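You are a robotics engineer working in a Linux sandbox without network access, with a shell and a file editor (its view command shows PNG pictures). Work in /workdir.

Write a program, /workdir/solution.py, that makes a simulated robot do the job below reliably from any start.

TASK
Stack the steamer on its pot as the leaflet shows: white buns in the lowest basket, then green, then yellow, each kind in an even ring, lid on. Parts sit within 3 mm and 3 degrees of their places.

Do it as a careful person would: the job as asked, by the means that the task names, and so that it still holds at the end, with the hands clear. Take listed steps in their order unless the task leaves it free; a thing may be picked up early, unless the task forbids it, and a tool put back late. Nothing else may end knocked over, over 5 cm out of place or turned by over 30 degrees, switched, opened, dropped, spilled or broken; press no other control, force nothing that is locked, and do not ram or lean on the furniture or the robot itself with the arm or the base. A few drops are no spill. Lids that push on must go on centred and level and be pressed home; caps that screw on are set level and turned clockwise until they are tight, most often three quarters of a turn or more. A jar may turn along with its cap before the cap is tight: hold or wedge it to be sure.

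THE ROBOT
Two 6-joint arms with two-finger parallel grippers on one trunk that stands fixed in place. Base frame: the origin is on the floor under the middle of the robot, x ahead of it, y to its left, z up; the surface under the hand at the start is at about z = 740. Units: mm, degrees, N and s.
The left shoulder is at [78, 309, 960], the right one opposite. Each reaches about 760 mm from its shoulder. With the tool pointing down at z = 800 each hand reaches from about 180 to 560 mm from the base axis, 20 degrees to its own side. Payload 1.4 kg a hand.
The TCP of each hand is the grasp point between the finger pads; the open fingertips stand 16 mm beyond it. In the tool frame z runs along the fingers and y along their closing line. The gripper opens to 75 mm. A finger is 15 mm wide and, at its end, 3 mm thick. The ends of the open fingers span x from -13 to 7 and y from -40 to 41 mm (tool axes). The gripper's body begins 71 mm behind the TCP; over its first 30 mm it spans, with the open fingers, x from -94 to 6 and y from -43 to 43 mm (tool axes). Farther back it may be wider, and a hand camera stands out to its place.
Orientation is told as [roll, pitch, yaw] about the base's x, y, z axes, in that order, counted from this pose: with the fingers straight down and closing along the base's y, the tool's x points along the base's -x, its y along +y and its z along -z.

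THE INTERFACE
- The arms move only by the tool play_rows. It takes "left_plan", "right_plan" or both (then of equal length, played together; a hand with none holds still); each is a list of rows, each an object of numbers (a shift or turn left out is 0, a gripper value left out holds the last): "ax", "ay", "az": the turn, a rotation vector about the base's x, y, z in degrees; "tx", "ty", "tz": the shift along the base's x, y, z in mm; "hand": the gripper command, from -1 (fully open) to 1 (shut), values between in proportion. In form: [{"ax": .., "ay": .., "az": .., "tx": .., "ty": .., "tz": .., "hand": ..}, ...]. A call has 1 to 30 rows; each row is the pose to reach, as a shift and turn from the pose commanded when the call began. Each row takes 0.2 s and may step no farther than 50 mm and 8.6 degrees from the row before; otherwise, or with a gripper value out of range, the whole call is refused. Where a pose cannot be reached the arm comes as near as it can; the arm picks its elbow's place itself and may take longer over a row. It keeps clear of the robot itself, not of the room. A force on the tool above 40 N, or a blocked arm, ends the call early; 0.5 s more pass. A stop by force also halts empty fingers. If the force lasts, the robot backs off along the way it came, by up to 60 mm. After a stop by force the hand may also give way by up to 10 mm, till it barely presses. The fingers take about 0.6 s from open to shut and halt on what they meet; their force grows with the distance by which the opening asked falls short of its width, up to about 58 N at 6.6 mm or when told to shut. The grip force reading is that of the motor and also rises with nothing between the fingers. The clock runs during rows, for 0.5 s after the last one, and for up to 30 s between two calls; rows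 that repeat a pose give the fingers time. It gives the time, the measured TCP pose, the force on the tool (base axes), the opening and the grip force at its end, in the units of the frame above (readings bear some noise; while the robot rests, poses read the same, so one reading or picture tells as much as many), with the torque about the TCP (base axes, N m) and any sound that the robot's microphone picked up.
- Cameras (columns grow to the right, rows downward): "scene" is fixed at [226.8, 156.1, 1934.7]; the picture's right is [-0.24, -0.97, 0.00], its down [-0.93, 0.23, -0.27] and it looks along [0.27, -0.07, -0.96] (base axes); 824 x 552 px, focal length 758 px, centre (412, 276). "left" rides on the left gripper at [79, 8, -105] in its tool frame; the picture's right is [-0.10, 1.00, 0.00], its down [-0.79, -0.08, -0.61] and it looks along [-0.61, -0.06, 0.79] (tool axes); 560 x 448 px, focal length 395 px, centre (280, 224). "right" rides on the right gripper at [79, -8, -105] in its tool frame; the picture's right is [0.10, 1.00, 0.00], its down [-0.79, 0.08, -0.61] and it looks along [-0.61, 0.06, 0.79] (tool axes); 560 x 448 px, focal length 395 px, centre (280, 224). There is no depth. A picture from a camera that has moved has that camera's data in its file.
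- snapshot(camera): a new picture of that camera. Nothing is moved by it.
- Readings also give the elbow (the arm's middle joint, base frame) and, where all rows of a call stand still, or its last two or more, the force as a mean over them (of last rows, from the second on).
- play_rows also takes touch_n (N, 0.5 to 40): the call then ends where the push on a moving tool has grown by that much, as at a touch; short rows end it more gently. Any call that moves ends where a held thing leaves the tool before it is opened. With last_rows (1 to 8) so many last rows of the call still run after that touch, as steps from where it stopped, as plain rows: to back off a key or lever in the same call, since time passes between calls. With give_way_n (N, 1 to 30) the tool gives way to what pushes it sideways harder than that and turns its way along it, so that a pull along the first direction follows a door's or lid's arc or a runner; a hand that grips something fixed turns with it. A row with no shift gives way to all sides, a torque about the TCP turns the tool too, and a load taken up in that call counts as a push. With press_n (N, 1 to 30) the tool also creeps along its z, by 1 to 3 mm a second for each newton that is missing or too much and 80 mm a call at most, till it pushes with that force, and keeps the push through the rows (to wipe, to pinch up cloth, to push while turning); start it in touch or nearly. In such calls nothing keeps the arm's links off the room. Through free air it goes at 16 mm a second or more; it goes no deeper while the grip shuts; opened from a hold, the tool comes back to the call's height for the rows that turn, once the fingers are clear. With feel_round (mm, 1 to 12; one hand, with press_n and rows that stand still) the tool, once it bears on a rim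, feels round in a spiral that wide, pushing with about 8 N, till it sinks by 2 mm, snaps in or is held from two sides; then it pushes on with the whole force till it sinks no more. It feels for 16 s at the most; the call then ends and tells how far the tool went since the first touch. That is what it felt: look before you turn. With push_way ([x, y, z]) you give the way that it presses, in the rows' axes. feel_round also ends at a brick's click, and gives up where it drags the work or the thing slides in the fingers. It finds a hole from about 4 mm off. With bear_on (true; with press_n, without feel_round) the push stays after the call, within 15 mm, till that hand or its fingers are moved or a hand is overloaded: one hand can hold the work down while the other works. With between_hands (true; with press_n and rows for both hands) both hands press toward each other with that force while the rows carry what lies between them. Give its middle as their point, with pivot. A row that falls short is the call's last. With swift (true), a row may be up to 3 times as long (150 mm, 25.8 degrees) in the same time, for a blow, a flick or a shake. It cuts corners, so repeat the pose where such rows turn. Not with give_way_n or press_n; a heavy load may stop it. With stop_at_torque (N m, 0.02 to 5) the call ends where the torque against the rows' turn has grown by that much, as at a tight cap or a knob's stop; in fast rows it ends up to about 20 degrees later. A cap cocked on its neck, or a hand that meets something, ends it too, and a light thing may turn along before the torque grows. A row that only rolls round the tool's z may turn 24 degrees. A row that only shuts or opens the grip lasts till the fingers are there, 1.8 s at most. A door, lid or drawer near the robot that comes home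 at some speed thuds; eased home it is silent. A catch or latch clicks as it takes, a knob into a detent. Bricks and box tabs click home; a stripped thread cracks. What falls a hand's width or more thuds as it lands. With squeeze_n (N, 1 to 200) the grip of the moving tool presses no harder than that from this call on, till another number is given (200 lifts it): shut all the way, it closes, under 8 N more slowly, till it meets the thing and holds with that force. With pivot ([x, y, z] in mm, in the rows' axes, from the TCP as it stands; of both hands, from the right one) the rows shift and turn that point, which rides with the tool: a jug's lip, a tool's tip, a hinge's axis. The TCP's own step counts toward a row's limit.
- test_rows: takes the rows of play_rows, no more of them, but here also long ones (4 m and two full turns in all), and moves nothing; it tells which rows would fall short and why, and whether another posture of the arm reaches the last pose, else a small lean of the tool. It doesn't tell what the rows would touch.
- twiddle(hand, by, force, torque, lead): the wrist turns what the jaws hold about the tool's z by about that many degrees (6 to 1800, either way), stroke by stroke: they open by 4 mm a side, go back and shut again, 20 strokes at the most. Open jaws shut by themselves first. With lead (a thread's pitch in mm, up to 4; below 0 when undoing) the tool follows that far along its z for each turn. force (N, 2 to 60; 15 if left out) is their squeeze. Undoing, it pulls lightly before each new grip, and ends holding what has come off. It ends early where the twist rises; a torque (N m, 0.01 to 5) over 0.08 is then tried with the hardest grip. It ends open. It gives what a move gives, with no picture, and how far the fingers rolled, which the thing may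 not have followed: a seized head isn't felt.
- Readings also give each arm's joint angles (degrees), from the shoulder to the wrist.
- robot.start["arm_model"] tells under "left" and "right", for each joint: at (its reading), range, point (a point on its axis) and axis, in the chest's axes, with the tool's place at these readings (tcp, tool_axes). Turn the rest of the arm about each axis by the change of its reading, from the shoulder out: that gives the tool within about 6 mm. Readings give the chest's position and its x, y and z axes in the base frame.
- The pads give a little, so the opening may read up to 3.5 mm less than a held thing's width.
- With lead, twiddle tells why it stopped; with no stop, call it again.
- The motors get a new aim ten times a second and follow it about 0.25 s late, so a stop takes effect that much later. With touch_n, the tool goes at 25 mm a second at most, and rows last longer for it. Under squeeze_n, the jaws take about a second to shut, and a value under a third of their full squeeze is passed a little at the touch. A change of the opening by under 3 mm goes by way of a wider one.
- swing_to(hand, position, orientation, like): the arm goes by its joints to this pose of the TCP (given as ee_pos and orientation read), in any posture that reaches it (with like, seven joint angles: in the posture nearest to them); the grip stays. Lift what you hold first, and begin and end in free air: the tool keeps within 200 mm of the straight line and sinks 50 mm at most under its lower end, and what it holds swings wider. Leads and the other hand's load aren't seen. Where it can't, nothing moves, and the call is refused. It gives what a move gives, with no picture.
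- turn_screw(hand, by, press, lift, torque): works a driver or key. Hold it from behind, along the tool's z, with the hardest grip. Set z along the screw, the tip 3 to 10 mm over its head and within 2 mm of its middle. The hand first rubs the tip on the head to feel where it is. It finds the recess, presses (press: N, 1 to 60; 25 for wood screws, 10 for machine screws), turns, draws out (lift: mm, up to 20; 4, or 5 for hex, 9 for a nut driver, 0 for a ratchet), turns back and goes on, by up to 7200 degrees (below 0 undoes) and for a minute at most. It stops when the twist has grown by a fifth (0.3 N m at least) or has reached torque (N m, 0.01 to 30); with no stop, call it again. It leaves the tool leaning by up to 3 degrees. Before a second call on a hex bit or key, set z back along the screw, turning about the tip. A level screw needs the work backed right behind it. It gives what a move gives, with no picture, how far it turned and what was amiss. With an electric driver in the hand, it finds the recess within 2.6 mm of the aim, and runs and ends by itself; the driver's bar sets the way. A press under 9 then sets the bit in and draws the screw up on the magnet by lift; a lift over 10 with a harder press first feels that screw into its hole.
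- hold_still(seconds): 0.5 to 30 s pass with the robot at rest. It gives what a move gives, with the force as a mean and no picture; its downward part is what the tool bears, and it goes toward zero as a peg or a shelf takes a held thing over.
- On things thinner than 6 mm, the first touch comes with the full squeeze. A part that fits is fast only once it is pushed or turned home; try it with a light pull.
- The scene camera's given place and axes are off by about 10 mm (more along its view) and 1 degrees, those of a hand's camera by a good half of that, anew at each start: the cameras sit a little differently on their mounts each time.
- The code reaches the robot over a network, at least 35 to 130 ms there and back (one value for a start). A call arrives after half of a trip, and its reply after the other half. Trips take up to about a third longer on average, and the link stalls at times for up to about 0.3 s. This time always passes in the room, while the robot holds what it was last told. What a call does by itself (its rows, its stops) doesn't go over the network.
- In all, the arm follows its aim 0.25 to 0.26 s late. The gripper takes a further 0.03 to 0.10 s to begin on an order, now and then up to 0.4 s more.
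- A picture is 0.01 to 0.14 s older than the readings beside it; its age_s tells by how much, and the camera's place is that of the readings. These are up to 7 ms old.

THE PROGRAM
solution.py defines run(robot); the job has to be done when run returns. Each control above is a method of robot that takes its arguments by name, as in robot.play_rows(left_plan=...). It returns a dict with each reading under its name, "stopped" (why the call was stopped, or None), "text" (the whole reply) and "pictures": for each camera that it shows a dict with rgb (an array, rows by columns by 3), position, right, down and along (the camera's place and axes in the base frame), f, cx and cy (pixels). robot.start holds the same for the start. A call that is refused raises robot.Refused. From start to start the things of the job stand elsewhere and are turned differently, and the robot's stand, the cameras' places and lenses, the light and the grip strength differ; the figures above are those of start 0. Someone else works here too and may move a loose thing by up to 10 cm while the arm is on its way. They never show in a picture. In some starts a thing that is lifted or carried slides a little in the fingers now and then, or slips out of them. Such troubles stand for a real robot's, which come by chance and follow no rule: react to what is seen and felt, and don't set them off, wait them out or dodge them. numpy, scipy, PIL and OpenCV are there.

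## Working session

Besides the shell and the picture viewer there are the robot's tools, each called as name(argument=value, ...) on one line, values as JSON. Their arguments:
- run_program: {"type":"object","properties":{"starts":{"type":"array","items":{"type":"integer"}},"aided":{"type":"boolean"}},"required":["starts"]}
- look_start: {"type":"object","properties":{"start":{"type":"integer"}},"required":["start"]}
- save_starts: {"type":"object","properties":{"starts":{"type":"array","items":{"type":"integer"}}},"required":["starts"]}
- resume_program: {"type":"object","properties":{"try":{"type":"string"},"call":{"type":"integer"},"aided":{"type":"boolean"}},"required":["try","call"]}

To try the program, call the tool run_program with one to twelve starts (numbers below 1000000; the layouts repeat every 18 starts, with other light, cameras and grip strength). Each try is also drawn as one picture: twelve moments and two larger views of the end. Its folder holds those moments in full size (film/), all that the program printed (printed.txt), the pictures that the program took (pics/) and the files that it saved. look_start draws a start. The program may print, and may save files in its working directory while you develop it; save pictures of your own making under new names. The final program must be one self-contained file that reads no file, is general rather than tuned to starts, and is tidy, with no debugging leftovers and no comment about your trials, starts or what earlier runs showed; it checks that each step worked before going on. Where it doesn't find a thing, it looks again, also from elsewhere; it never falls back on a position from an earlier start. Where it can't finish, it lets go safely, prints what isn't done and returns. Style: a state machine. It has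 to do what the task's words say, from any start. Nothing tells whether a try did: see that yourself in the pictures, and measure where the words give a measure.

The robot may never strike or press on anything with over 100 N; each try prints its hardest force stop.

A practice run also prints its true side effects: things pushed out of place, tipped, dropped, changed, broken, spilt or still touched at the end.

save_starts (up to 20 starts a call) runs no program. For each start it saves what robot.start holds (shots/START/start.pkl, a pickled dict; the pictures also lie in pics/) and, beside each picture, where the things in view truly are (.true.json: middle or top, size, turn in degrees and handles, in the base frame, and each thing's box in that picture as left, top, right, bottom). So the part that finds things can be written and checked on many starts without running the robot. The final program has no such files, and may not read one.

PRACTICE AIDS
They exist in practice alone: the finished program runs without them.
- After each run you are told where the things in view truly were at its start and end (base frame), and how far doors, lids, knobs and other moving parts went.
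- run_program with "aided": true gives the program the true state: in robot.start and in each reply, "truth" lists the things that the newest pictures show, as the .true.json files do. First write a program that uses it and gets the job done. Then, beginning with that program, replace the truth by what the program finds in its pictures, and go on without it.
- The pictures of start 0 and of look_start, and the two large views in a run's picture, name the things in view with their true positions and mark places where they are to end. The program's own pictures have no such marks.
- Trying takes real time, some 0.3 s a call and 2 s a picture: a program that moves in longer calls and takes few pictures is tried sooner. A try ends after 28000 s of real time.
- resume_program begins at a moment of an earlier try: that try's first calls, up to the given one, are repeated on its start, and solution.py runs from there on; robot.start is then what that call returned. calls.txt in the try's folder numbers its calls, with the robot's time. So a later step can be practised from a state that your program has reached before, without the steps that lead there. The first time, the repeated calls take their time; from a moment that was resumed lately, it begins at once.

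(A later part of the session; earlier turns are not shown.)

```bash
cd /workdir; cat dev/src/e_hand.py dev/src/f_world.py
```

```text
# ---------------------------------------------------------------- the hands

class Trouble(Exception):
    """A step did not go as planned."""


def finger_points(width):
    """Points on the outside of both fingers, in the tool's frame."""
    z = np.array([16, 11, 5, -2, -9, -15, -21, -27, -33, -39, -46, -58.0])
    near = np.interp(-z, [-16, 11, 46, 58], [2.6, 7.5, 21.5, 24])
    far = np.interp(-z, [-16, 29, 35, 45], [-8, -45, -55, -81])
    rows = [np.c_[6 + share * (far - 6), width / 2 + near + share * (1.2 - 0.45 * near), z]
            for share in (0, 0.33, 0.66, 1)]
    half = np.vstack(rows + [np.c_[far, np.full(len(z), width / 2), z][:8]])
    return np.vstack([half, half * [1, -1, 1]])


def rim_points(radius, height, count=24):
    return radius * heading(np.arange(count) * 360.0 / count) + height * UP


def silhouette(kind):
    """Points whose hull is a part, about its middle."""
    if kind in OUTLINES:
        return np.vstack([rim_points(radius, height - BUN_MIDDLE, 12) for radius, height in OUTLINES[kind][::2]])
    points = np.vstack([rim_points(BASKET_RIM[1], height) for height in (0, FOOT - MIDDLES[kind])]
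                       + [rim_points(BASKET_RIM[0], -MIDDLES[kind])])
    return np.vstack([points, rim_points(24, LID_HEIGHT - LID_EDGE, 8)]) if kind == "lid" else points


class Hold:
    """A part in a hand: its middle and its axes in the tool's frame."""

    def __init__(self, kind, middle, axes, width):
        self.kind, self.middle, self.axes, self.width = kind, middle, axes, width
        self.cov = axes @ np.diag([2.0, 2.0, 0.7]) ** 2 @ axes.T

    def points(self):
        return self.middle + silhouette(self.kind) @ self.axes.T


class Hand:
    """One arm with its gripper and its camera."""

    def __init__(self, robot, name, belief):
        start = robot.start
        self.robot, self.name, self.hold, self.greys = robot, name, None, []
        self.kinematics = Kinematics(start["arm_model"][name], np.array(start["chest position"]))
        self._note(start)
        self.commanded = self.read
        self.model = ArmModel(self.kinematics, belief, self.angles)
        view = View(start["pictures"][name])
        self.given_mount = (view.position - self.read[0]) @ self.read[1], self.read[1].T @ view.axes
        self.mount, self.mount_support = self.given_mount, 0.0
        self.calibrate(start["pictures"][name])

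    def _note(self, reply):
        orientation = Rotation.from_euler("xyz", reply[self.name + "_orientation"], degrees=True)
        self.read = np.array(reply[self.name + "_ee_pos"]), orientation.as_matrix() @ TOOL_DOWN
        self.width = reply[self.name + "_gripper_width"]

    @property
    def angles(self):
        return self.kinematics.angles(*self.read)[0]

    @property
    def pose(self):
        return self.model.tool(self.angles)

    def calibrate(self, picture):
        """Learns the table's grey and, from the fingers, how the camera sits."""
        view = View(picture)
        self.greys.append(view.grey)
        if self.mount_support < 0.9:
            view.position, view.axes = self.given_mount
            position, axes, support = fit_mount(view, self.width)
            if support > max(self.mount_support, 0.5):
                self.mount, self.mount_support = (position, axes), support

    def view(self, calibrating=False):
        """A new picture, with the hand masked out."""
        picture = self.robot.snapshot(camera=self.name)["pictures"][self.name]
        if calibrating:
            self.calibrate(picture)
        view = View(picture, np.median(self.greys, axis=0))
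        axes = view.axes @ self.given_mount[1].T
        self.read = view.position - axes @ self.given_mount[0], axes
        self.model.arrive(self.angles)
        view.position, view.axes = self.mount
        view.hide(*hand_hulls(self.width))
        self.aim(view)
        return view

    def camera(self, angles, errors=None):
        position, axes = self.model.tool(angles, errors)
        return position + axes @ self.mount[0], axes @ self.mount[1]

    def aim(self, view):
        view.position, view.axes = self.camera(self.angles)

    def take_hold(self, thing):
        """Notes how a thing lies in the fingers that have just shut on it."""
        position, axes = self.pose
        middle = (thing.middle - position) @ axes
        if thing.kind in OUTLINES:
            middle[1] = 0
        self.hold = Hold(thing.kind, middle, axes.T @ tilt_to(thing.axis) @ about(2, thing.yaw), self.width)

    def holds(self):
        return self.width > (20 if self.hold.kind in OUTLINES else 1.5)

    def see_hold(self, view):
        """Measures the held part in a view and masks it out; returns whether it showed."""
        hold, (position, axes) = self.hold, self.pose
        middle, upward = position + axes @ hold.middle, axes @ hold.axes[:, 2]
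        if hold.kind in OUTLINES:
            fit = fit_bun(view, hold.kind, middle, upward, 4.0)
        else:
            fit = fit_rim(view, BASKET_RIM, middle, upward, 22.0)
        shown = fit.support > 0.5 and fit.seen > 0.25
        dbg('  hold', hold.kind, hold.middle.round(1), 'fit', ((fit.origin - position) @ axes).round(1), 'tilt', rotvec_of(tilt_to(fit.axis) @ tilt_to(upward).T).round(1), round(fit.support, 2), round(fit.seen, 2), self.width)  #DBG
        if shown and hold.kind in OUTLINES:
            sight = fit.origin - view.position
            noise = np.linalg.inv(fit.information[:3, :3] + 1e-3 * np.eye(3)) + np.outer(sight, sight) * 0.01 ** 2
            noise = axes.T @ noise @ axes + 0.04 * np.eye(3)
            change = (fit.origin - middle) @ axes
            if change @ np.linalg.solve(hold.cov + noise, change) > 12:
                hold.cov = hold.cov + np.diag([25.0, 1.0, 25.0])
            gain = hold.cov @ np.linalg.inv(hold.cov + noise)
            hold.middle, hold.cov = hold.middle + gain @ change, hold.cov - gain @ hold.cov + 0.1 * np.eye(3)
        elif shown:
            level = tilt_to(fit.axis).T
            yaw = slat_yaw(view, fit)
            before = bearing(level @ axes @ hold.axes[:, 0])
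            swung = wrap(bearing(level @ (fit.origin - position)) - bearing(level @ (middle - position)))
            dbg('  hold yaw', before, 'swung', swung, 'slats', None if yaw is None else wrap(yaw - before, 180))  #DBG
            yaw = before + (swung if yaw is None else wrap(yaw - before, 180))
            hold.middle, hold.axes = (fit.origin - position) @ axes, axes.T @ level.T @ about(2, yaw)
        view.hide(position + hold.points() @ axes.T)
        return shown

    def body(self, angles, width, hold=None):
        """Balls that cover the hand, the forearm and a held part at these readings."""
        camera = self.mount[0] - 8 * self.mount[1][:, 2]
        balls = [(x, y, -86, 16) for x in (-9, -44, -79) for y in (-34, 0, 34)]
        balls += [(-44, 0, -125, 40), (-44, 0, -166, 48), (*camera, 13), (*camera - [28, 0, 0], 8)]
        points = np.vstack([finger_points(width)] + ([hold.points()] if hold else []))
        balls = np.vstack([np.pad(points, ((0, 0), (0, 1))), balls])
        links, axes = self.model.links(angles)
        forearm = links[..., 2:3, :] + np.array([[0], [0.3], [0.6]]) * (links[..., 1:2, :] - links[..., 2:3, :])
        points = links[..., 4:, :] + balls[:, :3] @ np.swapaxes(axes, -1, -2)
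        return np.concatenate([points, forearm], -2), np.r_[balls[:, 3], 50, 45, 45]

    def play(self, positions, axes, **options):
        """Plays poses as the arm reads them; returns False where the call was cut short."""
        for first in range(0, len(positions), 30):
            part = slice(first, first + 30)
            shifts = np.c_[positions[part] - self.commanded[0], rotvec_of(axes[part] @ self.commanded[1].T)]
            rows = [dict(zip(("tx", "ty", "tz", "ax", "ay", "az"), row)) for row in shifts.tolist()]
            reply = self.robot.play_rows(**{self.name + "_plan": rows}, **options)
            self._note(reply)
            self.commanded = positions[part][-1], axes[part][-1]
            if reply["stopped"] or "out of reach" in reply["text"] or self.lag() > 25:
                dbg('CUT', self.name, reply["stopped"], reply["text"][:300], self.lag())  #DBG
                self.commanded = self.read
                return False
        return True

    def lag(self):
        return np.linalg.norm(self.commanded[0] - self.read[0])

    def follow(self, path):
        """Moves along a list of joint readings, gently at both ends."""
        points, axes = self.kinematics.chain(path)
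        turns = np.linalg.norm(rotvec_of(axes[1:] @ np.swapaxes(axes[:-1], 1, 2)), axis=1)
        steps = np.maximum(np.linalg.norm(np.diff(points[:, -1], axis=0), axis=1) / 36, turns / 7.5)
        length = np.r_[0, np.cumsum(steps + 1e-6)]
        speeds = np.ones(int(length[-1]) + 3)
        speeds[[0, 1, -2, -1]] *= 0.4, 0.8, 0.7, 0.3
        marks = np.r_[np.cumsum(speeds) / speeds.sum(), 1] * length[-1]
        points, axes = self.kinematics.chain(np.stack([np.interp(marks, length, joint) for joint in path.T], -1))
        return self.play(points[:, -1], axes)

    def slide(self, position, axes, step=15.0):
        """Moves the tool straight by what separates it from a true pose."""
        points, goal = self.kinematics.chain(self.model.solve(position, axes)[0])
        shift, twist = points[-1] - self.read[0], rotvec_of(goal @ self.read[1].T)
        count = int(max(np.linalg.norm(shift) / step, np.linalg.norm(twist) / 4)) + 1
        shares = np.arange(1, count + 1)[:, None] / count
        played = self.play(self.commanded[0] + shares * shift, turn(shares * twist) @ self.commanded[1])
        dbg('  slide', np.round(shift, 1), np.round(twist, 1), 'err', np.round(self.pose[0] - position, 1), 'lag', np.round(self.commanded[0] - self.read[0], 1))  #DBG
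        return played

    def settle(self, position, axes, across=0.6, up=1.0, tries=6, point=np.zeros(3)):
        """Corrects the arm's friction till a point of the tool is in place; returns what is left."""
        for _ in range(tries):
            self.slide(position, axes)
            now = self.pose
            error = now[0] + now[1] @ point - position - axes @ point
            if (np.hypot(*error[:2]) < across and abs(error[2]) < up) or self.lag() > 12:
                break
        return error

    def grip(self, width, **options):
        row = {"hand": float(np.clip(1 - width / 37.5, -1, 1))}
        self._note(self.robot.play_rows(**{self.name + "_plan": [row]}, **options))


# ---------------------------------------------------------------- the things on the table

class Thing:
    """A part whose middle (for the round parts, that of the top edge) and heading the belief tracks."""

    def __init__(self, belief, kind, middle):
        self.belief, self.kind, self.axis = belief, kind, UP
        self.indices = belief.add(np.r_[middle, 0], [100, 100, 30, 500])

    @property
    def middle(self):
        return self.belief.mean[self.indices[:3]]

    @property
    def yaw(self):
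        return self.belief.mean[self.indices[3]]

    @property
    def yaw_spread(self):
        return np.sqrt(self.belief.cov[self.indices[3], self.indices[3]])

    def apart(self, point):
        return np.linalg.norm((self.middle - point)[..., :2], axis=-1)

    def suppose(self, middle, yaw):
        """Takes in where a hand has just left it."""
        self.belief.correct(self.indices, lambda values: values - np.r_[middle, yaw], np.diag([4, 4, 3, 6.0]) ** 2)

    def stands_at(self, z, spread):
        """Takes in the height of the surface under it; returns whether that agrees with the pictures."""
        return self.belief.correct(self.indices[2:3], lambda values: values - z - MIDDLES[self.kind],
                                   np.eye(1) * spread ** 2, 12) < 12


class Sighting:
    """A fit in its camera's own frame, so that it stays true while the belief changes."""

    def __init__(self, hand, view, kind, fit, yaw=None):
        self.hand, self.angles, self.kind = hand, hand.angles, kind
        self.place, self.axis = (fit.origin - view.position) @ view.axes, fit.axis @ view.axes
        self.heading = None if yaw is None else heading(yaw) @ view.axes
        size = 3 if kind in OUTLINES else 6
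        frame = np.kron(np.eye(size // 3), view.axes)
        known = fit.information[:size, :size] + np.diag([1e-3, 1e-3, 1e-3, 1, 1, 1][:size])
        self.noise = frame.T @ np.linalg.inv(known) @ frame + np.diag(([0.04] * 3 + [3e-6] * 3)[:size])
        self.noise[:3, :3] += np.outer(self.place, self.place) * (0.008 if kind in OUTLINES else 0.002) ** 2

    @property
    def middle(self):
        position, axes = self.hand.camera(self.angles)
        return position + axes @ self.place

    @property
    def upward(self):
        return self.hand.camera(self.angles)[1] @ self.axis

    def correct(self, thing, gate=25.0):
        """Corrects the belief by this sighting of a thing, unless the two disagree."""
        level = len(self.noise) == 6 and thing.axis[2] == 1
        size = 6 if level else 3

        def misfit(values):
            position, axes = self.hand.camera(self.angles, values[:, :-4])
            shift = np.einsum("ni,nij->nj", values[:, -4:-1] - position, axes) - self.place
            return np.c_[shift, np.cross(self.axis, axes[:, 2])] if level else shift

        def misturn(values):
            way = self.hand.camera(self.angles, values[:, :-4])[1] @ self.heading
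            turned = np.degrees(np.arctan2(way[:, 1], way[:, 0])) - values[:, -1]
            return (wrap(turned[0], 180) + wrap(turned - turned[0], 180))[:, None]

        indices = np.r_[self.hand.model.indices, thing.indices]
        surprise = thing.belief.correct(indices, misfit, self.noise[:size, :size], gate)
        if surprise > gate:
            dbg('   surprise', thing.kind, np.round(thing.middle, 1), np.round(self.middle - thing.middle, 1), round(surprise), np.round(self.upward, 3))  #DBG
            return False
        if self.heading is not None and thing.belief.correct(indices, misturn, np.eye(1) * 0.3 ** 2, 20) > 20:
            dbg('   turned', thing.kind, thing.yaw, misturn(thing.belief.mean[indices][None]))  #DBG
            thing.belief.loosen(thing.indices[3:], 20.0)
            thing.belief.correct(indices, misturn, np.eye(1) * 0.3 ** 2)
        return True


def outside(beyond, above):
    """Distance from a solid, given how far beside it and how far above it a point is."""
    return np.hypot(np.maximum(beyond, 0), np.maximum(above, 0)) + np.minimum(np.maximum(beyond, above), 0)


class World:
    """What is known of the table: trays, loose things, and the stack from the pot upward."""

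    CELL = 4.0
    CELLS = np.stack(np.broadcast_arrays(np.arange(100, 900, CELL)[None], np.arange(-720, 860, CELL)[:, None],
                                         TABLE_Z + TRAY_HEIGHT / 2), -1)

    def __init__(self):
        self.belief = Belief()
        self.things, self.stack, self.trays = [], [], []
        self.table = np.zeros(self.CELLS.shape[:2])

    def of_kind(self, kind):
        return [thing for thing in self.things if thing.kind == kind and thing not in self.stack]

    def add(self, kind, middle):
        self.things.append(Thing(self.belief, kind, middle))
        return self.things[-1]

    def in_stack(self, point):
        return bool(self.stack) and self.stack[-1].apart(point) < BASKET_RIM[0]

    # -- surfaces

    def map_surfaces(self, views):
        """Finds the trays and the bare table in several views."""
        tray, table, weight = np.zeros((3,) + self.table.shape)
        for view in views:
            light, red, yellow = np.moveaxis(view.sample(view.colours, view.project(self.CELLS)), -1, 0)
            sure = view.sees(self.CELLS) * (np.linalg.norm(self.CELLS - view.position, axis=-1) / 400) ** -4
            tray += sure * ((red < -0.09) & (abs(yellow) < 0.2))
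            table += sure * ((abs(red) < 0.07) & (abs(yellow) < 0.12) & (light > -0.7))
            weight += sure
        self.table = table / (weight + 0.02)
        votes = ((tray - table) / (weight + 0.02)).astype(np.float32)
        side, pivot = int(TRAY_SIDE / self.CELL), (votes.shape[1] / 2, votes.shape[0] / 2)
        self.trays = []
        while len(self.trays) < 2:
            options = []
            for yaw in np.arange(-45, 45, 1.0):
                back = cv2.getRotationMatrix2D(pivot, -yaw, 1.0)
                back[:, 2] -= back[:, :2] @ [100, 0]
                turned = cv2.warpAffine(votes, back, (votes.shape[1] + 200, votes.shape[0]),
                                        flags=cv2.INTER_LINEAR | cv2.WARP_INVERSE_MAP)
                _, best, _, at = cv2.minMaxLoc(cv2.blur(turned, (side, side)))
                options.append((best, yaw, back @ np.r_[at, 1]))
            best, yaw, at = max(options, key=lambda option: option[0])
            if best < 0.08:
                break
            self.trays.append((self.CELLS[0, 0] + np.r_[at * self.CELL, 0], about(2, yaw)))
            votes[self.beyond_tray(self.CELLS, self.trays[-1]) < 15] = -1

    @staticmethod
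    def beyond_tray(points, tray):
        return abs((points - tray[0]) @ tray[1][:, :2]).max(-1) - TRAY_SIDE / 2

    def surface(self, point):
        """The height of what a thing stands on at a place, and how sure that is."""
        if self.in_stack(point):
            return self.stack[-1].middle[2] - BASKET_DEPTH, 1.0
        beyond = min((self.beyond_tray(point, tray) for tray in self.trays), default=0.0)
        if abs(beyond) < 8:
            return TABLE_Z + TRAY_FLOOR / 2, 2.5
        return TABLE_Z + TRAY_FLOOR * (beyond < 0), 0.5

    def bare(self, point):
        """Whether a bun can stand at a place on the table or on a tray."""
        beyond = min((self.beyond_tray(point, tray) for tray in self.trays), default=99.0)
        near = np.linalg.norm((self.CELLS - point)[..., :2], axis=-1) < 40
        return beyond < -42 or (beyond > 32 and self.table[near].mean() > 0.7)

    def solids(self, without):
        """Upright rings and discs as (centre, inner radius, outer radius, top, rounding)."""
        for thing in self.things:
            middle = thing.middle
            if thing is without:
                continue
            if thing.kind == "yellow" or (thing.kind in OUTLINES and thing.axis[2] < 1):
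                yield middle, -99, 11, middle[2] + 11, 5
            elif thing.kind in OUTLINES:
                yield middle, -99, 0, middle[2] - 2.5, 16.8
            elif thing.kind == "basket":
                yield middle, *BASKET_RIM, middle[2], 0
            elif thing.kind == "lid":
                yield middle, -99, BASKET_RIM[1], middle[2] + 4, 0
                yield middle, -99, 24, middle[2] + LID_HEIGHT - LID_EDGE, 0
            else:
                yield middle, POT_RIM[0], POT_RIM[1], middle[2], 0
                for side in (-12, 12, 168, 192):
                    yield middle + 92 * heading(thing.yaw + side), -99, 18, middle[2] - POT_HANDLE_DROP, 5

    def clearance(self, points, radii, without=None):
        """The least distance of each set of balls from the things; flat surfaces count as twice as far."""
        gaps = 2 * (points[..., 2] - TABLE_Z - radii)
        low, high = (bound(points.reshape(-1, 3), axis=0) for bound in (np.min, np.max))
        for tray in self.trays:
            beyond = self.beyond_tray(points, tray)
            floor = 2 * (outside(beyond, points[..., 2] - TABLE_Z - TRAY_FLOOR) - radii)
            rim = outside(abs(beyond + 4) - 5, points[..., 2] - TABLE_Z - TRAY_HEIGHT) - radii
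            gaps = np.minimum(gaps, np.minimum(floor, rim))
        for centre, inner, outer, top, rounding in self.solids(without):
            if np.all(abs(np.clip(centre, low, high) - centre)[:2] < outer + 60) and low[2] < top + 80:
                radius = np.hypot(points[..., 0] - centre[0], points[..., 1] - centre[1])
                beyond = np.maximum(inner - radius, radius - outer)
                gaps = np.minimum(gaps, outside(beyond, points[..., 2] - top) - rounding - radii)
        return gaps.min(-1)

    # -- seeing

    def see(self, hand, view, wide=False):
        """Updates the belief from a view; returns the things that it shows."""
        seen = self._see_rounds(hand, view, wide)
        hand.aim(view)
        sightings = [Sighting(hand, view, kind, fit) for kind in OUTLINES
                     for fit in find_buns(view, kind, TABLE_Z + TRAY_FLOOR / 2, self._in_the_open)]
        seen += self._take_in(sightings, 28.0)
        hand.aim(view)
        return seen

    def see_inside(self, hand, view, kind):
        """Updates the buns of a kind in the top basket; returns those that the view shows."""
        top = self.stack[-1]
        view.keep(top.middle + rim_points(BASKET_RIM[0] + 1, 0, 48))
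        fits = find_buns(view, kind, top.middle[2] - BASKET_DEPTH, self.in_stack, 0.1, 0.4)
        return self._take_in([Sighting(hand, view, kind, fit) for fit in fits], 22.0)

    def _in_the_open(self, point):
        return point[0] < 850 and all(thing.apart(point) > 70 for thing in self.things if thing.kind not in OUTLINES)

    def _see_rounds(self, hand, view, wide):
        sightings = []
        for thing in self.things:
            if thing.kind not in OUTLINES and thing not in self.stack[:-1]:
                if view.sees(thing.middle + rim_points(BASKET_RIM[1], 0)).mean() > 0.3:
                    sightings += self._sight_round(hand, view, thing.kind, thing.middle, thing.axis, 0.28, thing.yaw)
        if wide:
            for kind in RIMS:
                z = TABLE_Z + TRAY_FLOOR / 2 + MIDDLES[kind]
                if kind != "pot" or len(self.stack) < 2:
                    for spot in rim_spots(view, RIMS[kind], z, view.on_plane(np.array([280, 150.0]), z), 280, 5):
                        if all(np.linalg.norm((spot - other.middle)[:2]) > 100 for other in sightings):
                            found = self._sight_round(hand, view, kind, spot, UP, 0.55)
                            sightings += [sighting for sighting in found if abs(sighting.middle[2] - z) < 35]
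        return self._take_in(sightings, 105.0)

    @staticmethod
    def _sight_round(hand, view, kind, middle, axis, least_seen, yaw=None):
        fit = fit_rim(view, RIMS[kind], middle, axis, 14.0)
        if fit.seen < least_seen or fit.support < 0.6:
            return []
        rim = circle(view, fit, np.mean(RIMS[kind]))[0]
        bamboo = view.sample(view.likeness("bamboo"), view.project(rim))[view.sees(rim)].mean()
        if (bamboo > 0.5) != (kind == "basket"):
            return []
        return [Sighting(hand, view, kind, fit, (pot_yaw if kind == "pot" else slat_yaw)(view, fit))]

    def _take_in(self, sightings, same_within):
        """Matches sightings with known things, the nearest first; the others are moved or new things."""
        seen, doubtful = [], []

        def nearest(sighting):
            middle = sighting.middle
            return min(((np.linalg.norm(thing.middle - middle), index) for index, thing in enumerate(self.things)
                        if thing.kind == sighting.kind and thing not in seen + self.stack[:-1]), default=(np.inf, 0))

        while sightings:
            sighting = min(sightings, key=nearest)
            sightings.remove(sighting)
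            distance, index = nearest(sighting)
            if distance < max(same_within, 60) and sighting.correct(self.things[index]):
                seen.append(self.things[index])
            else:
                doubtful.append(sighting)
        for sighting in doubtful:
            distance, index = nearest(sighting)
            known = distance < same_within
            thing = self.things[index] if known else self.add(sighting.kind, sighting.middle)
            if known:
                self.belief.loosen(thing.indices, [30, 30, 0 if thing in self.stack else 5, distance])
            if self._place(thing, sighting) or known:
                seen.append(thing)
            else:
                self.things.remove(thing)
        return seen

    def _place(self, thing, sighting):
        """Sets a new or moved thing by a sighting; returns whether such a thing can be there."""
        tilted = sighting.upward[2] < np.cos(np.radians(1.5)) and self.trays and thing.kind != "pot"
        thing.axis = sighting.upward if tilted and thing.kind not in OUTLINES else UP
        if not sighting.correct(thing):
            return False
        if thing in self.stack or thing.axis[2] < 1:
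            return True
        if thing.kind == "pot":
            return thing.stands_at(TABLE_Z, 0.3)
        return thing.stands_at(*self.surface(thing.middle))
```

```bash
cd /workdir; cat dev/src/g_plan.py dev/src/h_job.py
```

```text
# ---------------------------------------------------------------- planning

YAWS = np.arange(0, 360, 6.0)[:, None]
OPEN_TO_TAKE = {"white": 50.0, "green": 50.0, "yellow": 48.0, "basket": 22.0, "lid": 30.0}
OPEN_TO_LEAVE = {"white": 40.0, "green": 40.0, "yellow": 40.0, "basket": 22.0, "lid": 30.0}
SQUEEZE = {"white": 10, "green": 10, "yellow": 10, "basket": 40, "lid": 40}


def grips(kind):
    """Ways to hold an upright part, by tool heading and variant: TCP from its middle, tool axes, awkwardness."""
    if kind == "basket":
        lean, side = (grid.ravel() for grid in np.meshgrid(np.arange(10, 36, 5.0), [1, -1]))
        axes = tool_axes(YAWS, lean)
        depth = 22.0
        pad_middle = depth * (np.tan(np.radians(39.5 - lean)) - np.tan(np.radians(lean))) / 2
        offsets = (np.mean(BASKET_RIM) * side[:, None] * axes[..., 1] - depth * UP - axes @ [-1, 0, 16]
                   - pad_middle[:, None] * heading(YAWS))
        return offsets, axes, 0.06 * abs(lean - 20)
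    rolls = [0.0] if kind == "yellow" else [0.0, -7, 7]
    lean, roll = (grid.ravel() for grid in np.meshgrid(np.r_[-10:46:5, 48:59:2.5], rolls))
    axes = tool_axes(YAWS, lean, roll)
    offsets = (WAISTS[kind] - BUN_MIDDLE) * UP - axes @ [0, 0, 10.5]
    lowest = (axes[..., 2, :] @ finger_points(OPEN_TO_TAKE[kind]).T).min(-1) + offsets[..., 2] + BUN_MIDDLE
    offsets[..., 2] += np.maximum(2.8 - lowest, 0)
    return offsets, axes, 0.02 * abs(lean - 10) + 0.15 * abs(roll)


def rate(world, hand, positions, axes, width, rise, without):
    """Merit and clearance of tool poses that are reached from straight above."""
    angles, ease = hand.model.solve(positions, axes)
    ease = np.minimum(ease, hand.model.solve(positions + rise * UP, axes)[1])
    clear = np.full(ease.shape, -99.0)
    reached = ease > 1
    if reached.any():
        clear[reached] = world.clearance(*hand.body(angles[reached], width), without)
    merit = -6 * np.exp(-clear / 2.5) - 3 * np.exp(-np.maximum(ease, 0) / 8) - 0.004 * abs(angles[..., 5])
    return merit, clear


def rise_at(world, kind, point):
    """How far above its place a part is brought before it is lowered."""
    if kind not in OUTLINES:
        return 26.0
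    return BASKET_DEPTH + 10 if world.in_stack(point) else 40.0


def opening_at(world, kind, point):
    return OPEN_TO_LEAVE[kind] + 2 if kind in OUTLINES and world.in_stack(point) else OPEN_TO_TAKE[kind]


def plan_grip(world, hand, thing, middle, goal, goal_yaw, least):
    """The best grip on a thing at middle from which it can be set down at goal: (TCP from middle, axes) or None."""
    kind = thing.kind
    offsets, axes, awkward = grips(kind)
    tilt = tilt_to(thing.axis)
    taking, clear = rate(world, hand, middle + offsets @ tilt.T, tilt @ axes, opening_at(world, kind, middle),
                         rise_at(world, kind, middle), thing)
    taking[clear < least] = -np.inf
    if np.isinf(taking).all():
        return None
    leaving = []
    for spin in [0] if goal_yaw is None else goal_yaw - thing.yaw + np.array([0, 180]):
        spun = about(2, spin)
        merit, clear = rate(world, hand, goal + offsets @ spun.T + UP, spun @ axes, OPEN_TO_LEAVE[kind],
                            rise_at(world, kind, goal), thing)
        leaving.append(np.where(clear < least, -np.inf, merit))
    total = taking + (leaving[0].max(0) if goal_yaw is None else np.maximum(*leaving)) - awkward
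    best = np.unravel_index(np.argmax(total), total.shape)
    return None if np.isinf(total[best]) else (tilt @ offsets[best], tilt @ axes[best])


def plan_set_down(world, hand, goal, goal_yaw):
    """The best heading at which to set the held part down at goal, or None."""
    hold = hand.hold
    yaws = np.arange(0, 360, 3.0) if goal_yaw is None else goal_yaw + np.array([0, 180.0])
    axes = about(2, yaws) @ hold.axes.T
    merit, clear = rate(world, hand, goal + UP - axes @ hold.middle, axes, OPEN_TO_LEAVE[hold.kind],
                        rise_at(world, hold.kind, goal), None)
    merit -= 0.002 * np.linalg.norm(rotvec_of(axes @ hand.pose[1].T), axis=1)
    best = np.argmax(merit)
    dbg('  set-down yaw', yaws[best], 'clear', clear[best].round(1), 'tool', tool_text(axes[best]))  #DBG
    return yaws[best] if clear[best] > -2 else None


def viewpoint(world, hand, point, distance, slant=0.0):
    """Readings at which a point shows clear of the fingers, from about that distance and slant, or None."""
    yaw, lean, roll, away = (grid.ravel() for grid in np.meshgrid(
        np.arange(0, 360, 10.0), np.arange(-15, 41, 7.0), [0, -12, 12.0], distance * np.array([0.8, 1, 1.2])))
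    axes = tool_axes(yaw, lean, roll)
    sight = axes @ hand.mount[1] @ unit(np.array([0, -0.29, 1]))
    angles, ease = hand.model.solve(point - away[:, None] * sight - axes @ hand.mount[0], axes)
    merit = (-abs(np.degrees(np.arccos(-sight[:, 2])) - slant) / 10 - 4 * abs(away / distance - 1)
             - abs(angles - hand.angles).sum(1) / 150)
    order = np.flatnonzero(ease > 5)[np.argsort(-merit[ease > 5])][:300]
    if len(order):
        order = order[world.clearance(*hand.body(angles[order], 75.0, hand.hold)) > 20]
    return angles[order[0]] if len(order) else None


def column(hand, angles, top, pull):
    """Readings that raise the tool to a height, drawing it toward the shoulder where the reach runs out."""
    position, axes = hand.model.tool(angles)
    heights = np.linspace(position[2], top, int((top - position[2]) / 25) + 2)[1:]
    inward = unit((hand.kinematics.base - position) * [1, 1, 0])
    stops = position * [1, 1, 0] + heights[:, None, None] * UP + np.arange(0, 300, 8.0)[:, None] * inward
    options, ease = hand.model.solve(stops, axes)
    first = np.argmax(ease > 0.5, axis=1)
    raised = [angles, *options[np.arange(len(heights)), first]]
    drawn = min(first[-1] + pull // 8, ease.shape[1] - 1)
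    return raised + [options[-1, drawn]] if (ease > 0.5).any(1).all() and ease[-1, drawn] > 0.5 else None


def route(world, hand, goal):
    """A path of readings up, across and down that keeps clear of the things."""
    start = hand.angles
    lowest = max(hand.model.tool(angles)[0][2] for angles in (start, goal))
    best, best_score = None, -np.inf
    for rise, pull in [(rise, pull) for rise in (0, 25, 55, 90, 130, 180, 240) for pull in (0, 100)]:
        up, down = (column(hand, angles, lowest + rise, pull) for angles in (start, goal))
        if up is None or down is None:
            continue
        stops = np.array(up + down[::-1])
        path = np.vstack([np.linspace(a, b, int(abs(b - a).max() / 1.5) + 2)[:-1]
                          for a, b in zip(stops, stops[1:])] + [goal])
        clear = world.clearance(*hand.body(path, hand.width, hand.hold))
        gone = np.r_[0, np.cumsum(np.linalg.norm(np.diff(hand.model.tool(path)[0], axis=0), axis=1))]
        wanted = np.minimum(22, np.minimum(clear[0] + 0.25 * gone, clear[-1] + 0.25 * (gone[-1] - gone)) - 2)
        score = (clear - wanted).min()
        if score > best_score:
            best, best_score = path, score
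        if score >= 0:
            break
    if best_score < 0: dbg('  route score', best_score)  #DBG
    return best if best_score > -14 else None


# ---------------------------------------------------------------- the job

PARKING = {"left": (22.0, 280.0, 1000.0, 5.0), "right": (-22.0, 280.0, 1000.0, 5.0)}
SURVEY = ((-22, 210, 1000, -3), (-22, 370, 990, 22), (24, 300, 1000, 10), (24, 380, 990, 27), (36, 220, 1000, -3))
BUN_TOLERANCE, YAW_TOLERANCE = 1.7, 1.3


class Goal:
    """Where a part is to go: a place that follows the stack, or a fixed one on the table."""

    def __init__(self, kind, offset, base=None, yaw=None):
        self.kind, self.offset, self.base, self.turned = kind, np.array(offset, float), base, yaw

    @property
    def middle(self):
        return self.offset if self.base is None else self.base.middle + about(2, self.base.yaw) @ self.offset

    @property
    def yaw(self):
        return None if self.turned is None else self.base.yaw + self.turned


class Job:
    """The state machine. Each state is a method that returns the next one."""

    def __init__(self, robot):
        self.world = World()
        self.hands = {name: Hand(robot, name, self.world.belief) for name in HANDS}
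        self.hand = self.hands["left"]
        self.thing = self.goal = self.grip = None
        self.setbacks = 0
        self.pot_in_top = np.zeros(3)

    def run(self):
        state = self.survey
        while state:
            dbg('STATE', state.__name__)  #DBG
            try:
                state = state()
            except Trouble as trouble:
                dbg('TROUBLE', trouble)  #DBG
                state = self.recover

    # -- moving and looking

    def use(self, name):
        """Makes a hand the working one, with the other out of its way."""
        if self.hand.name != name:
            self.park()
            self.hand = self.hands[name]

    def posture(self, swing, radius, z, lean):
        position = self.hand.kinematics.base * [1, 1, 0] + radius * heading(swing) + z * UP
        return self.hand.kinematics.angles(position, tool_axes(swing, lean))[0]

    def park(self):
        self.travel(self.posture(*PARKING[self.hand.name]))

    def travel(self, angles):
        path = None if angles is None else route(self.world, self.hand, angles)
        if path is None:
            raise Trouble("no clear way for the arm")
        if not self.hand.follow(path):
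            raise Trouble("the arm was stopped on its way")

    def travel_to(self, position, axes):
        self.travel(self.hand.model.solve(position, axes)[0])

    def look(self, wide=False, inside=False):
        """Takes a picture with the working hand; returns the things that it shows."""
        hand, world = self.hand, self.world
        view = hand.view()
        dbg_view(self, view)  #DBG
        if hand.hold:
            hand.see_hold(view)
        seen = world.see(hand, view, wide)
        if inside and len(world.stack) > 1 and world.stack[-1] in seen:
            seen += world.see_inside(hand, view, LAYERS[len(world.stack) - 2][0])
        dbg_seen(self, view, seen)  #DBG
        return seen

    def lower(self, position, axes, stages, **tolerances):
        """Comes down in stages, correcting the way at each, and settles."""
        for height in stages:
            self.hand.slide(position + height * UP, axes)
        return self.hand.settle(position, axes, **tolerances)

    # -- what is to be done next

    def slots(self):
        """The places of the top basket's buns, the nearest to the arm first."""
        top = self.world.stack[-1]
        kind, count, radius = LAYERS[len(self.world.stack) - 2]
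        far = round(-(top.yaw + self.pot_in_top[2]) / 180) * 180 + self.pot_in_top[2]
        goals = [Goal(kind, radius * heading(far + 360 * k / count) + np.r_[self.pot_in_top[:2] / 2, 0]
                      + (BUN_MIDDLE - BASKET_DEPTH) * UP, top) for k in range(count)]
        return sorted(goals, key=lambda goal: np.linalg.norm(goal.middle - self.hands["left"].kinematics.base))

    def next_goal(self):
        """The first place that is not filled yet and the things that may fill it."""
        world = self.world
        if len(world.stack) > 1:
            slots = self.slots()
            buns = world.of_kind(slots[0].kind)
            astray = [bun for bun in buns if all(bun.apart(slot.middle) > BUN_TOLERANCE for slot in slots)]
            inside = [bun for bun in astray if world.in_stack(bun.middle)]
            empty = [slot for slot in slots if all(bun.apart(slot.middle) > BUN_TOLERANCE for bun in buns)]
            if inside and empty:
                return min(empty, key=lambda slot: inside[0].apart(slot.middle)), inside[:1]
            if empty:
                return empty[0], astray
        kind = "basket" if len(world.stack) <= len(LAYERS) else "lid"
        offset = np.r_[np.clip(self.pot_in_top[:2], -0.3, 0.3), MIDDLES[kind] - FOOT]
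        goal = Goal(kind, offset, world.stack[-1], self.pot_in_top[2])
        return goal, [thing for thing in world.of_kind(kind) if world.in_stack(thing.middle)] or world.of_kind(kind)

    def relay(self, thing, goal, least):
        """A hand, a grip and a free place on the table from where the left hand can take the thing on."""
        world, left = self.world, self.hands["left"]
        spots = world.CELLS[::4, ::4].reshape(-1, 3)
        reach = np.linalg.norm((spots - left.kinematics.base)[:, :2], axis=1)
        room = np.min([other.apart(spots) - (17 if other.kind in OUTLINES else 90)
                       for other in world.things if other is not thing], axis=0)
        cost = abs(reach - 430) / 50 + thing.apart(spots) / 300 - np.minimum(room, 80) / 20
        tried = []
        for spot in spots[np.argsort(cost)][:400]:
            if len(tried) < 14 and world.bare(spot) and all(np.linalg.norm(spot - other) > 30 for other in tried):
                tried.append(spot)
                middle = np.r_[spot[:2], world.surface(spot)[0] + BUN_MIDDLE]
                for hand in sorted(self.hands.values(), key=lambda hand: thing.apart(hand.kinematics.base)):
                    grip = plan_grip(world, hand, thing, thing.middle, middle, None, least)
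                    if grip and plan_grip(world, left, thing, middle, goal.middle, None, least):
                        return hand.name, grip, Goal(thing.kind, middle)
        return None

    # -- states

    def survey(self):
        """Looks over the table with both hands."""
        world, views = self.world, []
        for name in reversed(HANDS):
            self.hand = self.hands[name]
            self.park()
        for name, side in zip(HANDS, (-1, 1)):
            self.use(name)
            for swing, *rest in SURVEY if name == "left" else SURVEY[::-1]:
                self.travel(self.posture(side * swing, *rest))
                view = self.hand.view(calibrating=True)
                dbg_view(self, view)  #DBG
                seen = world.see(self.hand, view, wide=True)
                dbg_seen(self, view, seen)  #DBG
                views.append((self.hand, self.hand.angles, view))
        for hand, angles, view in views:
            view.position, view.axes = hand.camera(angles)
        world.map_surfaces([view for _, _, view in views])
        for thing in world.things:
            if thing.kind != "pot":
                thing.stands_at(*world.surface(thing.middle))
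        dbg_world(self)  #DBG
        return self.measure_pot

    def measure_pot(self):
        """Takes the pot's place and the line of its handles from near by."""
        self.use("left")
        pot = self.world.of_kind("pot")[0]
        for slant in (28, 36, 20, 44):
            self.travel(viewpoint(self.world, self.hand, pot.middle - 45 * heading(wrap(pot.yaw, 180)), 240, slant))
            if pot in self.look() and pot.yaw_spread < 100 and slant != 28:
                break
        self.world.stack = [pot]
        dbg_hook(self)  #DBG
        return self.choose

    def choose(self):
        """Picks the next part, the hand and the grip."""
        world, left = self.world, self.hands["left"]
        goal, things = self.next_goal()
        if goal.kind == "lid": return None  #DBG
        things.sort(key=lambda thing: thing.apart(left.kinematics.base), reverse=goal.kind in OUTLINES)
        for least in (2.5, 1.0, -0.5):
            for thing in things:
                grip = plan_grip(world, left, thing, thing.middle, goal.middle, goal.yaw, least)
                if grip:
                    return self._chosen(thing, "left", grip, goal)
            for thing in things[::-1] if goal.kind in OUTLINES else []:
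                relay = None if world.in_stack(thing.middle) else self.relay(thing, goal, least)
                if relay:
                    return self._chosen(thing, *relay)
        return self.search

    def _chosen(self, thing, name, grip, goal):
        self.use(name)
        self.thing, self.grip, self.goal = thing, grip, goal
        dbg('CHOSEN', name, thing.kind, thing.middle.round(1), 'tool', tool_text(grip[1]), 'goal', goal.middle.round(1), goal.yaw)  #DBG
        return self.take

    def take(self):
        """Looks at the chosen part from just above it, grips it and lifts it."""
        hand, world, thing, (offset, axes) = self.hand, self.world, self.thing, self.grip
        kind, planned = thing.kind, thing.middle
        rise = rise_at(world, kind, planned) + (0 if kind in OUTLINES else 20)
        hand.grip(opening_at(world, kind, planned))
        self.travel_to(planned + offset + rise * UP, axes)
        if thing not in self.look(inside=world.in_stack(planned)):
            return self.inspect
        if thing.apart(planned) > 6:
            return self.choose
        self.lower(thing.middle + offset, axes, (rise / 2, 8), across=1.0)
        dbg_pose(self, 'before grip')  #DBG
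        hand.grip(0, squeeze_n=SQUEEZE[kind])
        hand.take_hold(thing)
        dbg_pose(self, 'gripped')  #DBG
        world.things.remove(thing)
        position, axes = hand.pose
        hand.slide(position + rise_at(world, kind, planned) * UP, axes)
        if not hand.holds():
            raise Trouble("the part is not in the hand")
        if kind not in OUTLINES:
            self.look()
        return self.set_down

    def inspect(self):
        """Looks from farther off for a part that was not where it should be."""
        thing = self.thing
        self.hand.grip(75)
        self.travel(viewpoint(self.world, self.hand, thing.middle, 260, 25))
        if thing not in self.look(wide=thing.kind not in OUTLINES, inside=self.world.in_stack(thing.middle)):
            self.world.things.remove(thing)
        self.setbacks += 1
        return self.choose if self.setbacks < 6 else None

    def set_down(self):
        """Brings the held part over its place, looks, lowers it and lets go."""
        hand, world, goal = self.hand, self.world, self.goal
        hold, rise = hand.hold, rise_at(world, goal.kind, goal.middle)
        yaw = plan_set_down(world, hand, goal.middle, goal.yaw)
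        if yaw is None:
            raise Trouble("the part cannot be set down as it is held")

        def pose(height):
            axes = about(2, yaw if goal.yaw is None else yaw + wrap(goal.yaw - yaw, 180)) @ hold.axes.T
            return goal.middle + height * UP - axes @ hold.middle, axes

        self.travel_to(*pose(rise))
        if not hand.holds():
            raise Trouble("the part slipped out")
        self.look()
        if goal.kind in OUTLINES:
            error = self.lower(*pose(1.2), (rise / 2, 8), point=hold.middle, across=0.5, up=0.8)
        else:
            self.lower(*pose(FOOT + 3), (), point=hold.middle, across=0.4, up=1.5)
            dbg_pose(self, 'above seat')  #DBG
            error = self.lower(*pose(0), (3,), point=hold.middle, tries=2)
        dbg_pose(self, 'before release', error.round(1))  #DBG
        position, axes = hand.pose
        hand.grip(OPEN_TO_LEAVE[goal.kind])
        dbg_pose(self, 'released')  #DBG
        hand.hold = None
        self.thing = world.add(goal.kind, position + axes @ hold.middle)
        self.thing.suppose(position + axes @ hold.middle, bearing(axes @ hold.axes[:, 0]))
        hand.slide(position + 12 * UP, axes, 6)
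        hand.slide(position + rise * UP, axes)
        return self.choose if goal.base is None else self.check

    def check(self):
        """Looks from above at what was just put on the stack."""
        hand, world, thing, goal = self.hand, self.world, self.thing, self.goal
        hand.grip(75)
        top = world.stack[-1] if goal.kind in OUTLINES else thing
        self.travel(viewpoint(world, hand, top.middle - 10 * UP, 215, 20))
        if goal.kind in OUTLINES:
            seen = self.look(inside=True)
            dbg('CHECK', goal.kind, thing in seen, (thing.middle - goal.middle).round(1), [(t.middle - min((s.middle for s in self.slots()), key=t.apart)).round(1).tolist() for t in seen if t.kind == goal.kind and world.in_stack(t.middle)])  #DBG
            if thing not in seen:
                return self.inspect
            return self.choose
        world.stack.append(thing)
        seen = self.look()
        world.stack.pop()
        turned = wrap(thing.yaw - goal.yaw, 180)
        dbg('CHECK', goal.kind, thing in seen, (thing.middle - goal.middle).round(1), turned, thing.axis.round(3))  #DBG
        if thing in seen and thing.axis[2] == 1 and abs(thing.middle[2] - goal.middle[2]) < 2 and abs(turned) < YAW_TOLERANCE:
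            below = world.stack[-1]
            pot = below.middle + about(2, below.yaw) @ np.r_[self.pot_in_top[:2], 0]
            self.pot_in_top = np.r_[((pot - thing.middle) @ about(2, thing.yaw))[:2], -turned]
            world.things = [other for other in world.things if other.kind not in OUTLINES or not world.in_stack(other.middle)]
            world.stack.append(thing)
        else:
            self.setbacks += 1
        return self.choose if self.setbacks < 6 else None

    def search(self):
        return None

    def recover(self):
        self.hand.hold = None
        self.hand.grip(60)
        return None


def run(robot):
    robot = dbg_robot(robot)  #DBG
    Job(robot).run()
```

```bash
cd /workdir; cat dev/src/z_dev.py dev/x_lid.py dev/build.py dev/mont.py
```

```text
# ---- development only
import pickle as _pickle, time as _time
_LOG = open('debug.txt', 'w'); _CALLS = [0, 0.0, None]; _N = [0]
_NM = {'white': 'pork bun', 'green': 'spinach bun', 'yellow': 'open dumpling', 'pot': 'steamer pot', 'basket': 'bamboo basket', 'lid': 'bamboo lid'}
def dbg(*a):
    print('[%d %.0f %.0f]' % (_CALLS[0], _CALLS[1], _time.process_time()), *a, file=_LOG, flush=True)
def tool_text(axes):
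    z, y, x = Rotation.from_matrix(axes @ TOOL_DOWN).as_euler('ZYX', degrees=True)
    return '(%.0f %.0f %.0f)' % (z, -y, x)
class _Robot:
    def __init__(s, r): s.r = r; s.start = r.start; s.Refused = r.Refused; s.f = open('calls.pkl', 'wb'); _pickle.dump(('start', {}, _plain(r.start)), s.f)
    def __getattr__(s, n):
        def call(**k):
            o = getattr(s.r, n)(**k); _CALLS[0] += 1; _CALLS[1] = o.get('t', _CALLS[1]); _CALLS[2] = o.get('truth', _CALLS[2])
            if 't' in o: _CALLS[3:] = [o]
            _pickle.dump((n, k, _plain(o)), s.f); s.f.flush(); return o
        return call
def _plain(o):
    o = dict(o)
    if 'pictures' in o: o['pictures'] = {c: {k: v for k, v in p.items() if k != 'rgb'} for c, p in o['pictures'].items()}
    return o
def dbg_robot(r): return _Robot(r)
_VIEWS = open('views.pkl', 'wb')
def dbg_view(job, view):
    h = job.hand; _N[0] += 1
    _pickle.dump(dict(call=_CALLS[0], hand=h.name, f=view.f, position=view.position, axes=view.axes, grey=view.grey, width=h.width, angles=h.angles, pose=h.pose, mount=h.mount,
        hold=h.hold and dict(h.hold.__dict__), things=[(t.kind, t.middle, t.yaw, t.axis, t in job.world.stack) for t in job.world.things], truth=_CALLS[2]), _VIEWS); _VIEWS.flush()
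    job._before = h.pose
def dbg_seen(job, view, seen):
    p, R = job.hand.pose
    dbg(' look', job.hand.name, p.round(0), tool_text(R), 'jump', (p - job._before[0]).round(1), rotvec_of(R @ job._before[1].T).round(1), ''.join(t.kind[0] for t in seen))
    if _CALLS[2]:
        E = []
        for t in seen:
            c = [np.r_[x['centre'][:2], x['foot_top_z'][0] + MIDDLES[t.kind], x['yaw']] for x in _CALLS[2] if x['name'] == _NM[t.kind]]
            if c:
                c = min(c, key=lambda c: np.linalg.norm(c[:3] - t.middle))
                if np.linalg.norm(c[:3] - t.middle) < 40 and (t.kind not in OUTLINES or job.world.in_stack(t.middle)): E.append((t.kind[0], c.tolist(), (t.middle - c[:3]).round(1).tolist()) + ((round(float(wrap(t.yaw - c[3] - 90, 180)), 1),) if t.kind not in OUTLINES else ()))
        if E: dbg('   truth', *E)
def dbg_pose(job, tag, *more):
    h = job.hand; p, R = h.pose; o = _CALLS[3]
    dbg('  ' + tag, p.round(1), tool_text(R), 'w', h.width, o[h.name + '_gripper_force'], 'F', o[h.name + '_wrist_force'], 'lag', (h.commanded[0] - h.read[0]).round(1), *more, *([('held', (p + R @ h.hold.middle).round(1).tolist())] if h.hold else []))
def dbg_world(job):
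    for t in job.world.things: dbg('  thing', t.kind, t.middle.round(1), round(t.yaw, 1))
    dbg('  trays', [(c.round(0).tolist(), round(bearing(m[:, 0]))) for c, m in job.world.trays])
    for h in job.hands.values(): dbg('  errors', h.name, job.world.belief.mean[h.model.indices].round(1).tolist(), h.mount[0].round(1), h.mount_support)
    _pickle.dump(dict(mean=job.world.belief.mean, cov=job.world.belief.cov, things=[(t.kind, t.indices) for t in job.world.things], trays=job.world.trays, table=job.world.table, mounts={n: h.mount for n, h in job.hands.items()}), open('world.pkl', 'wb'))
def dbg_hook(job): pass
def dbg_hook(job):
    B=[t.middle for t in job.world.of_kind('basket')]
    if len(B)!=3: return
    k=np.argmin([sum(np.linalg.norm(a-b) for b in B) for a in B]);c=sum(B)-2*B[k]-25*UP
    for d,sl in ((220,22),(180,45),(170,68),(300,40)):
        a=viewpoint(job.world,job.hand,c,d,sl)
        if a is not None: job.travel(a);dbg('LIDVIEW');job.look()
    for yaw,lean,back in ((90,5,90),(-60,25,90),(100,25,60)):
        R=tool_axes(yaw,lean,15 if yaw<0 else -15);a,e=job.hand.model.solve(c+30*UP+back*R@unit(np.array([.4,0,-1])),R)
        if e>3: job.travel(a);dbg('LIDVIEW');job.look()
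import sys,glob,os
os.chdir('/workdir')
final='final' in sys.argv
src=''.join(open(f).read() for f in sorted(glob.glob('dev/src/[a-y]_*.py')))
if final: src=''.join(l for l in src.splitlines(True) if '#DBG' not in l)
else:
    src+=open('dev/src/z_dev.py').read()
    for a in sys.argv[1:]: src+='\n'+open(a).read()
open('solution.py','w').write(src);compile(src,'solution.py','exec');print(len(src.splitlines()),'lines')
import sys
from PIL import Image, ImageDraw
def mont(files,out,cols=3,scale=1.0):
    ims=[Image.open(f).convert('RGB') if isinstance(f,str) else Image.fromarray(f) for f in files]
    w=int(max(i.width for i in ims)*scale);h=int(max(i.height for i in ims)*scale)
    W=Image.new('RGB',(w*cols,h*((len(ims)+cols-1)//cols)))
    for k,i in enumerate(ims):
        i=i.resize((int(i.width*scale),int(i.height*scale)),Image.LANCZOS)
        if isinstance(files[k],str): ImageDraw.Draw(i).text((3,3),files[k].split('/')[-1],fill=(255,0,0))
        W.paste(i,((k%cols)*w,(k//cols)*h))
    W.save(out)
if __name__=='__main__':
    mont(sys.argv[4:],sys.argv[1],int(sys.argv[2]),float(sys.argv[3]))
```

```bash
cd /workdir; ls runs/007_start11/pics | head -40; python3 dev/mont.py /tmp/m.png 3 0.8 $(ls runs/007_start11/pics/*left.png | head -9); cat runs/007_start11/printed.txt | head -30
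```

```text
000_left.json
000_left.png
000_right.json
000_right.png
000_scene.json
000_scene.png
005_left.json
005_left.png
007_left.json
007_left.png
010_left.json
010_left.png
013_left.json
013_left.png
015_left.json
015_left.png
019_right.json
019_right.png
022_right.json
022_right.png
024_right.json
024_right.png
027_right.json
027_right.png
029_right.json
029_right.png
033_left.json
033_left.png
035_left.json
035_left.png
038_left.json
038_left.png
040_left.json
040_left.png
```

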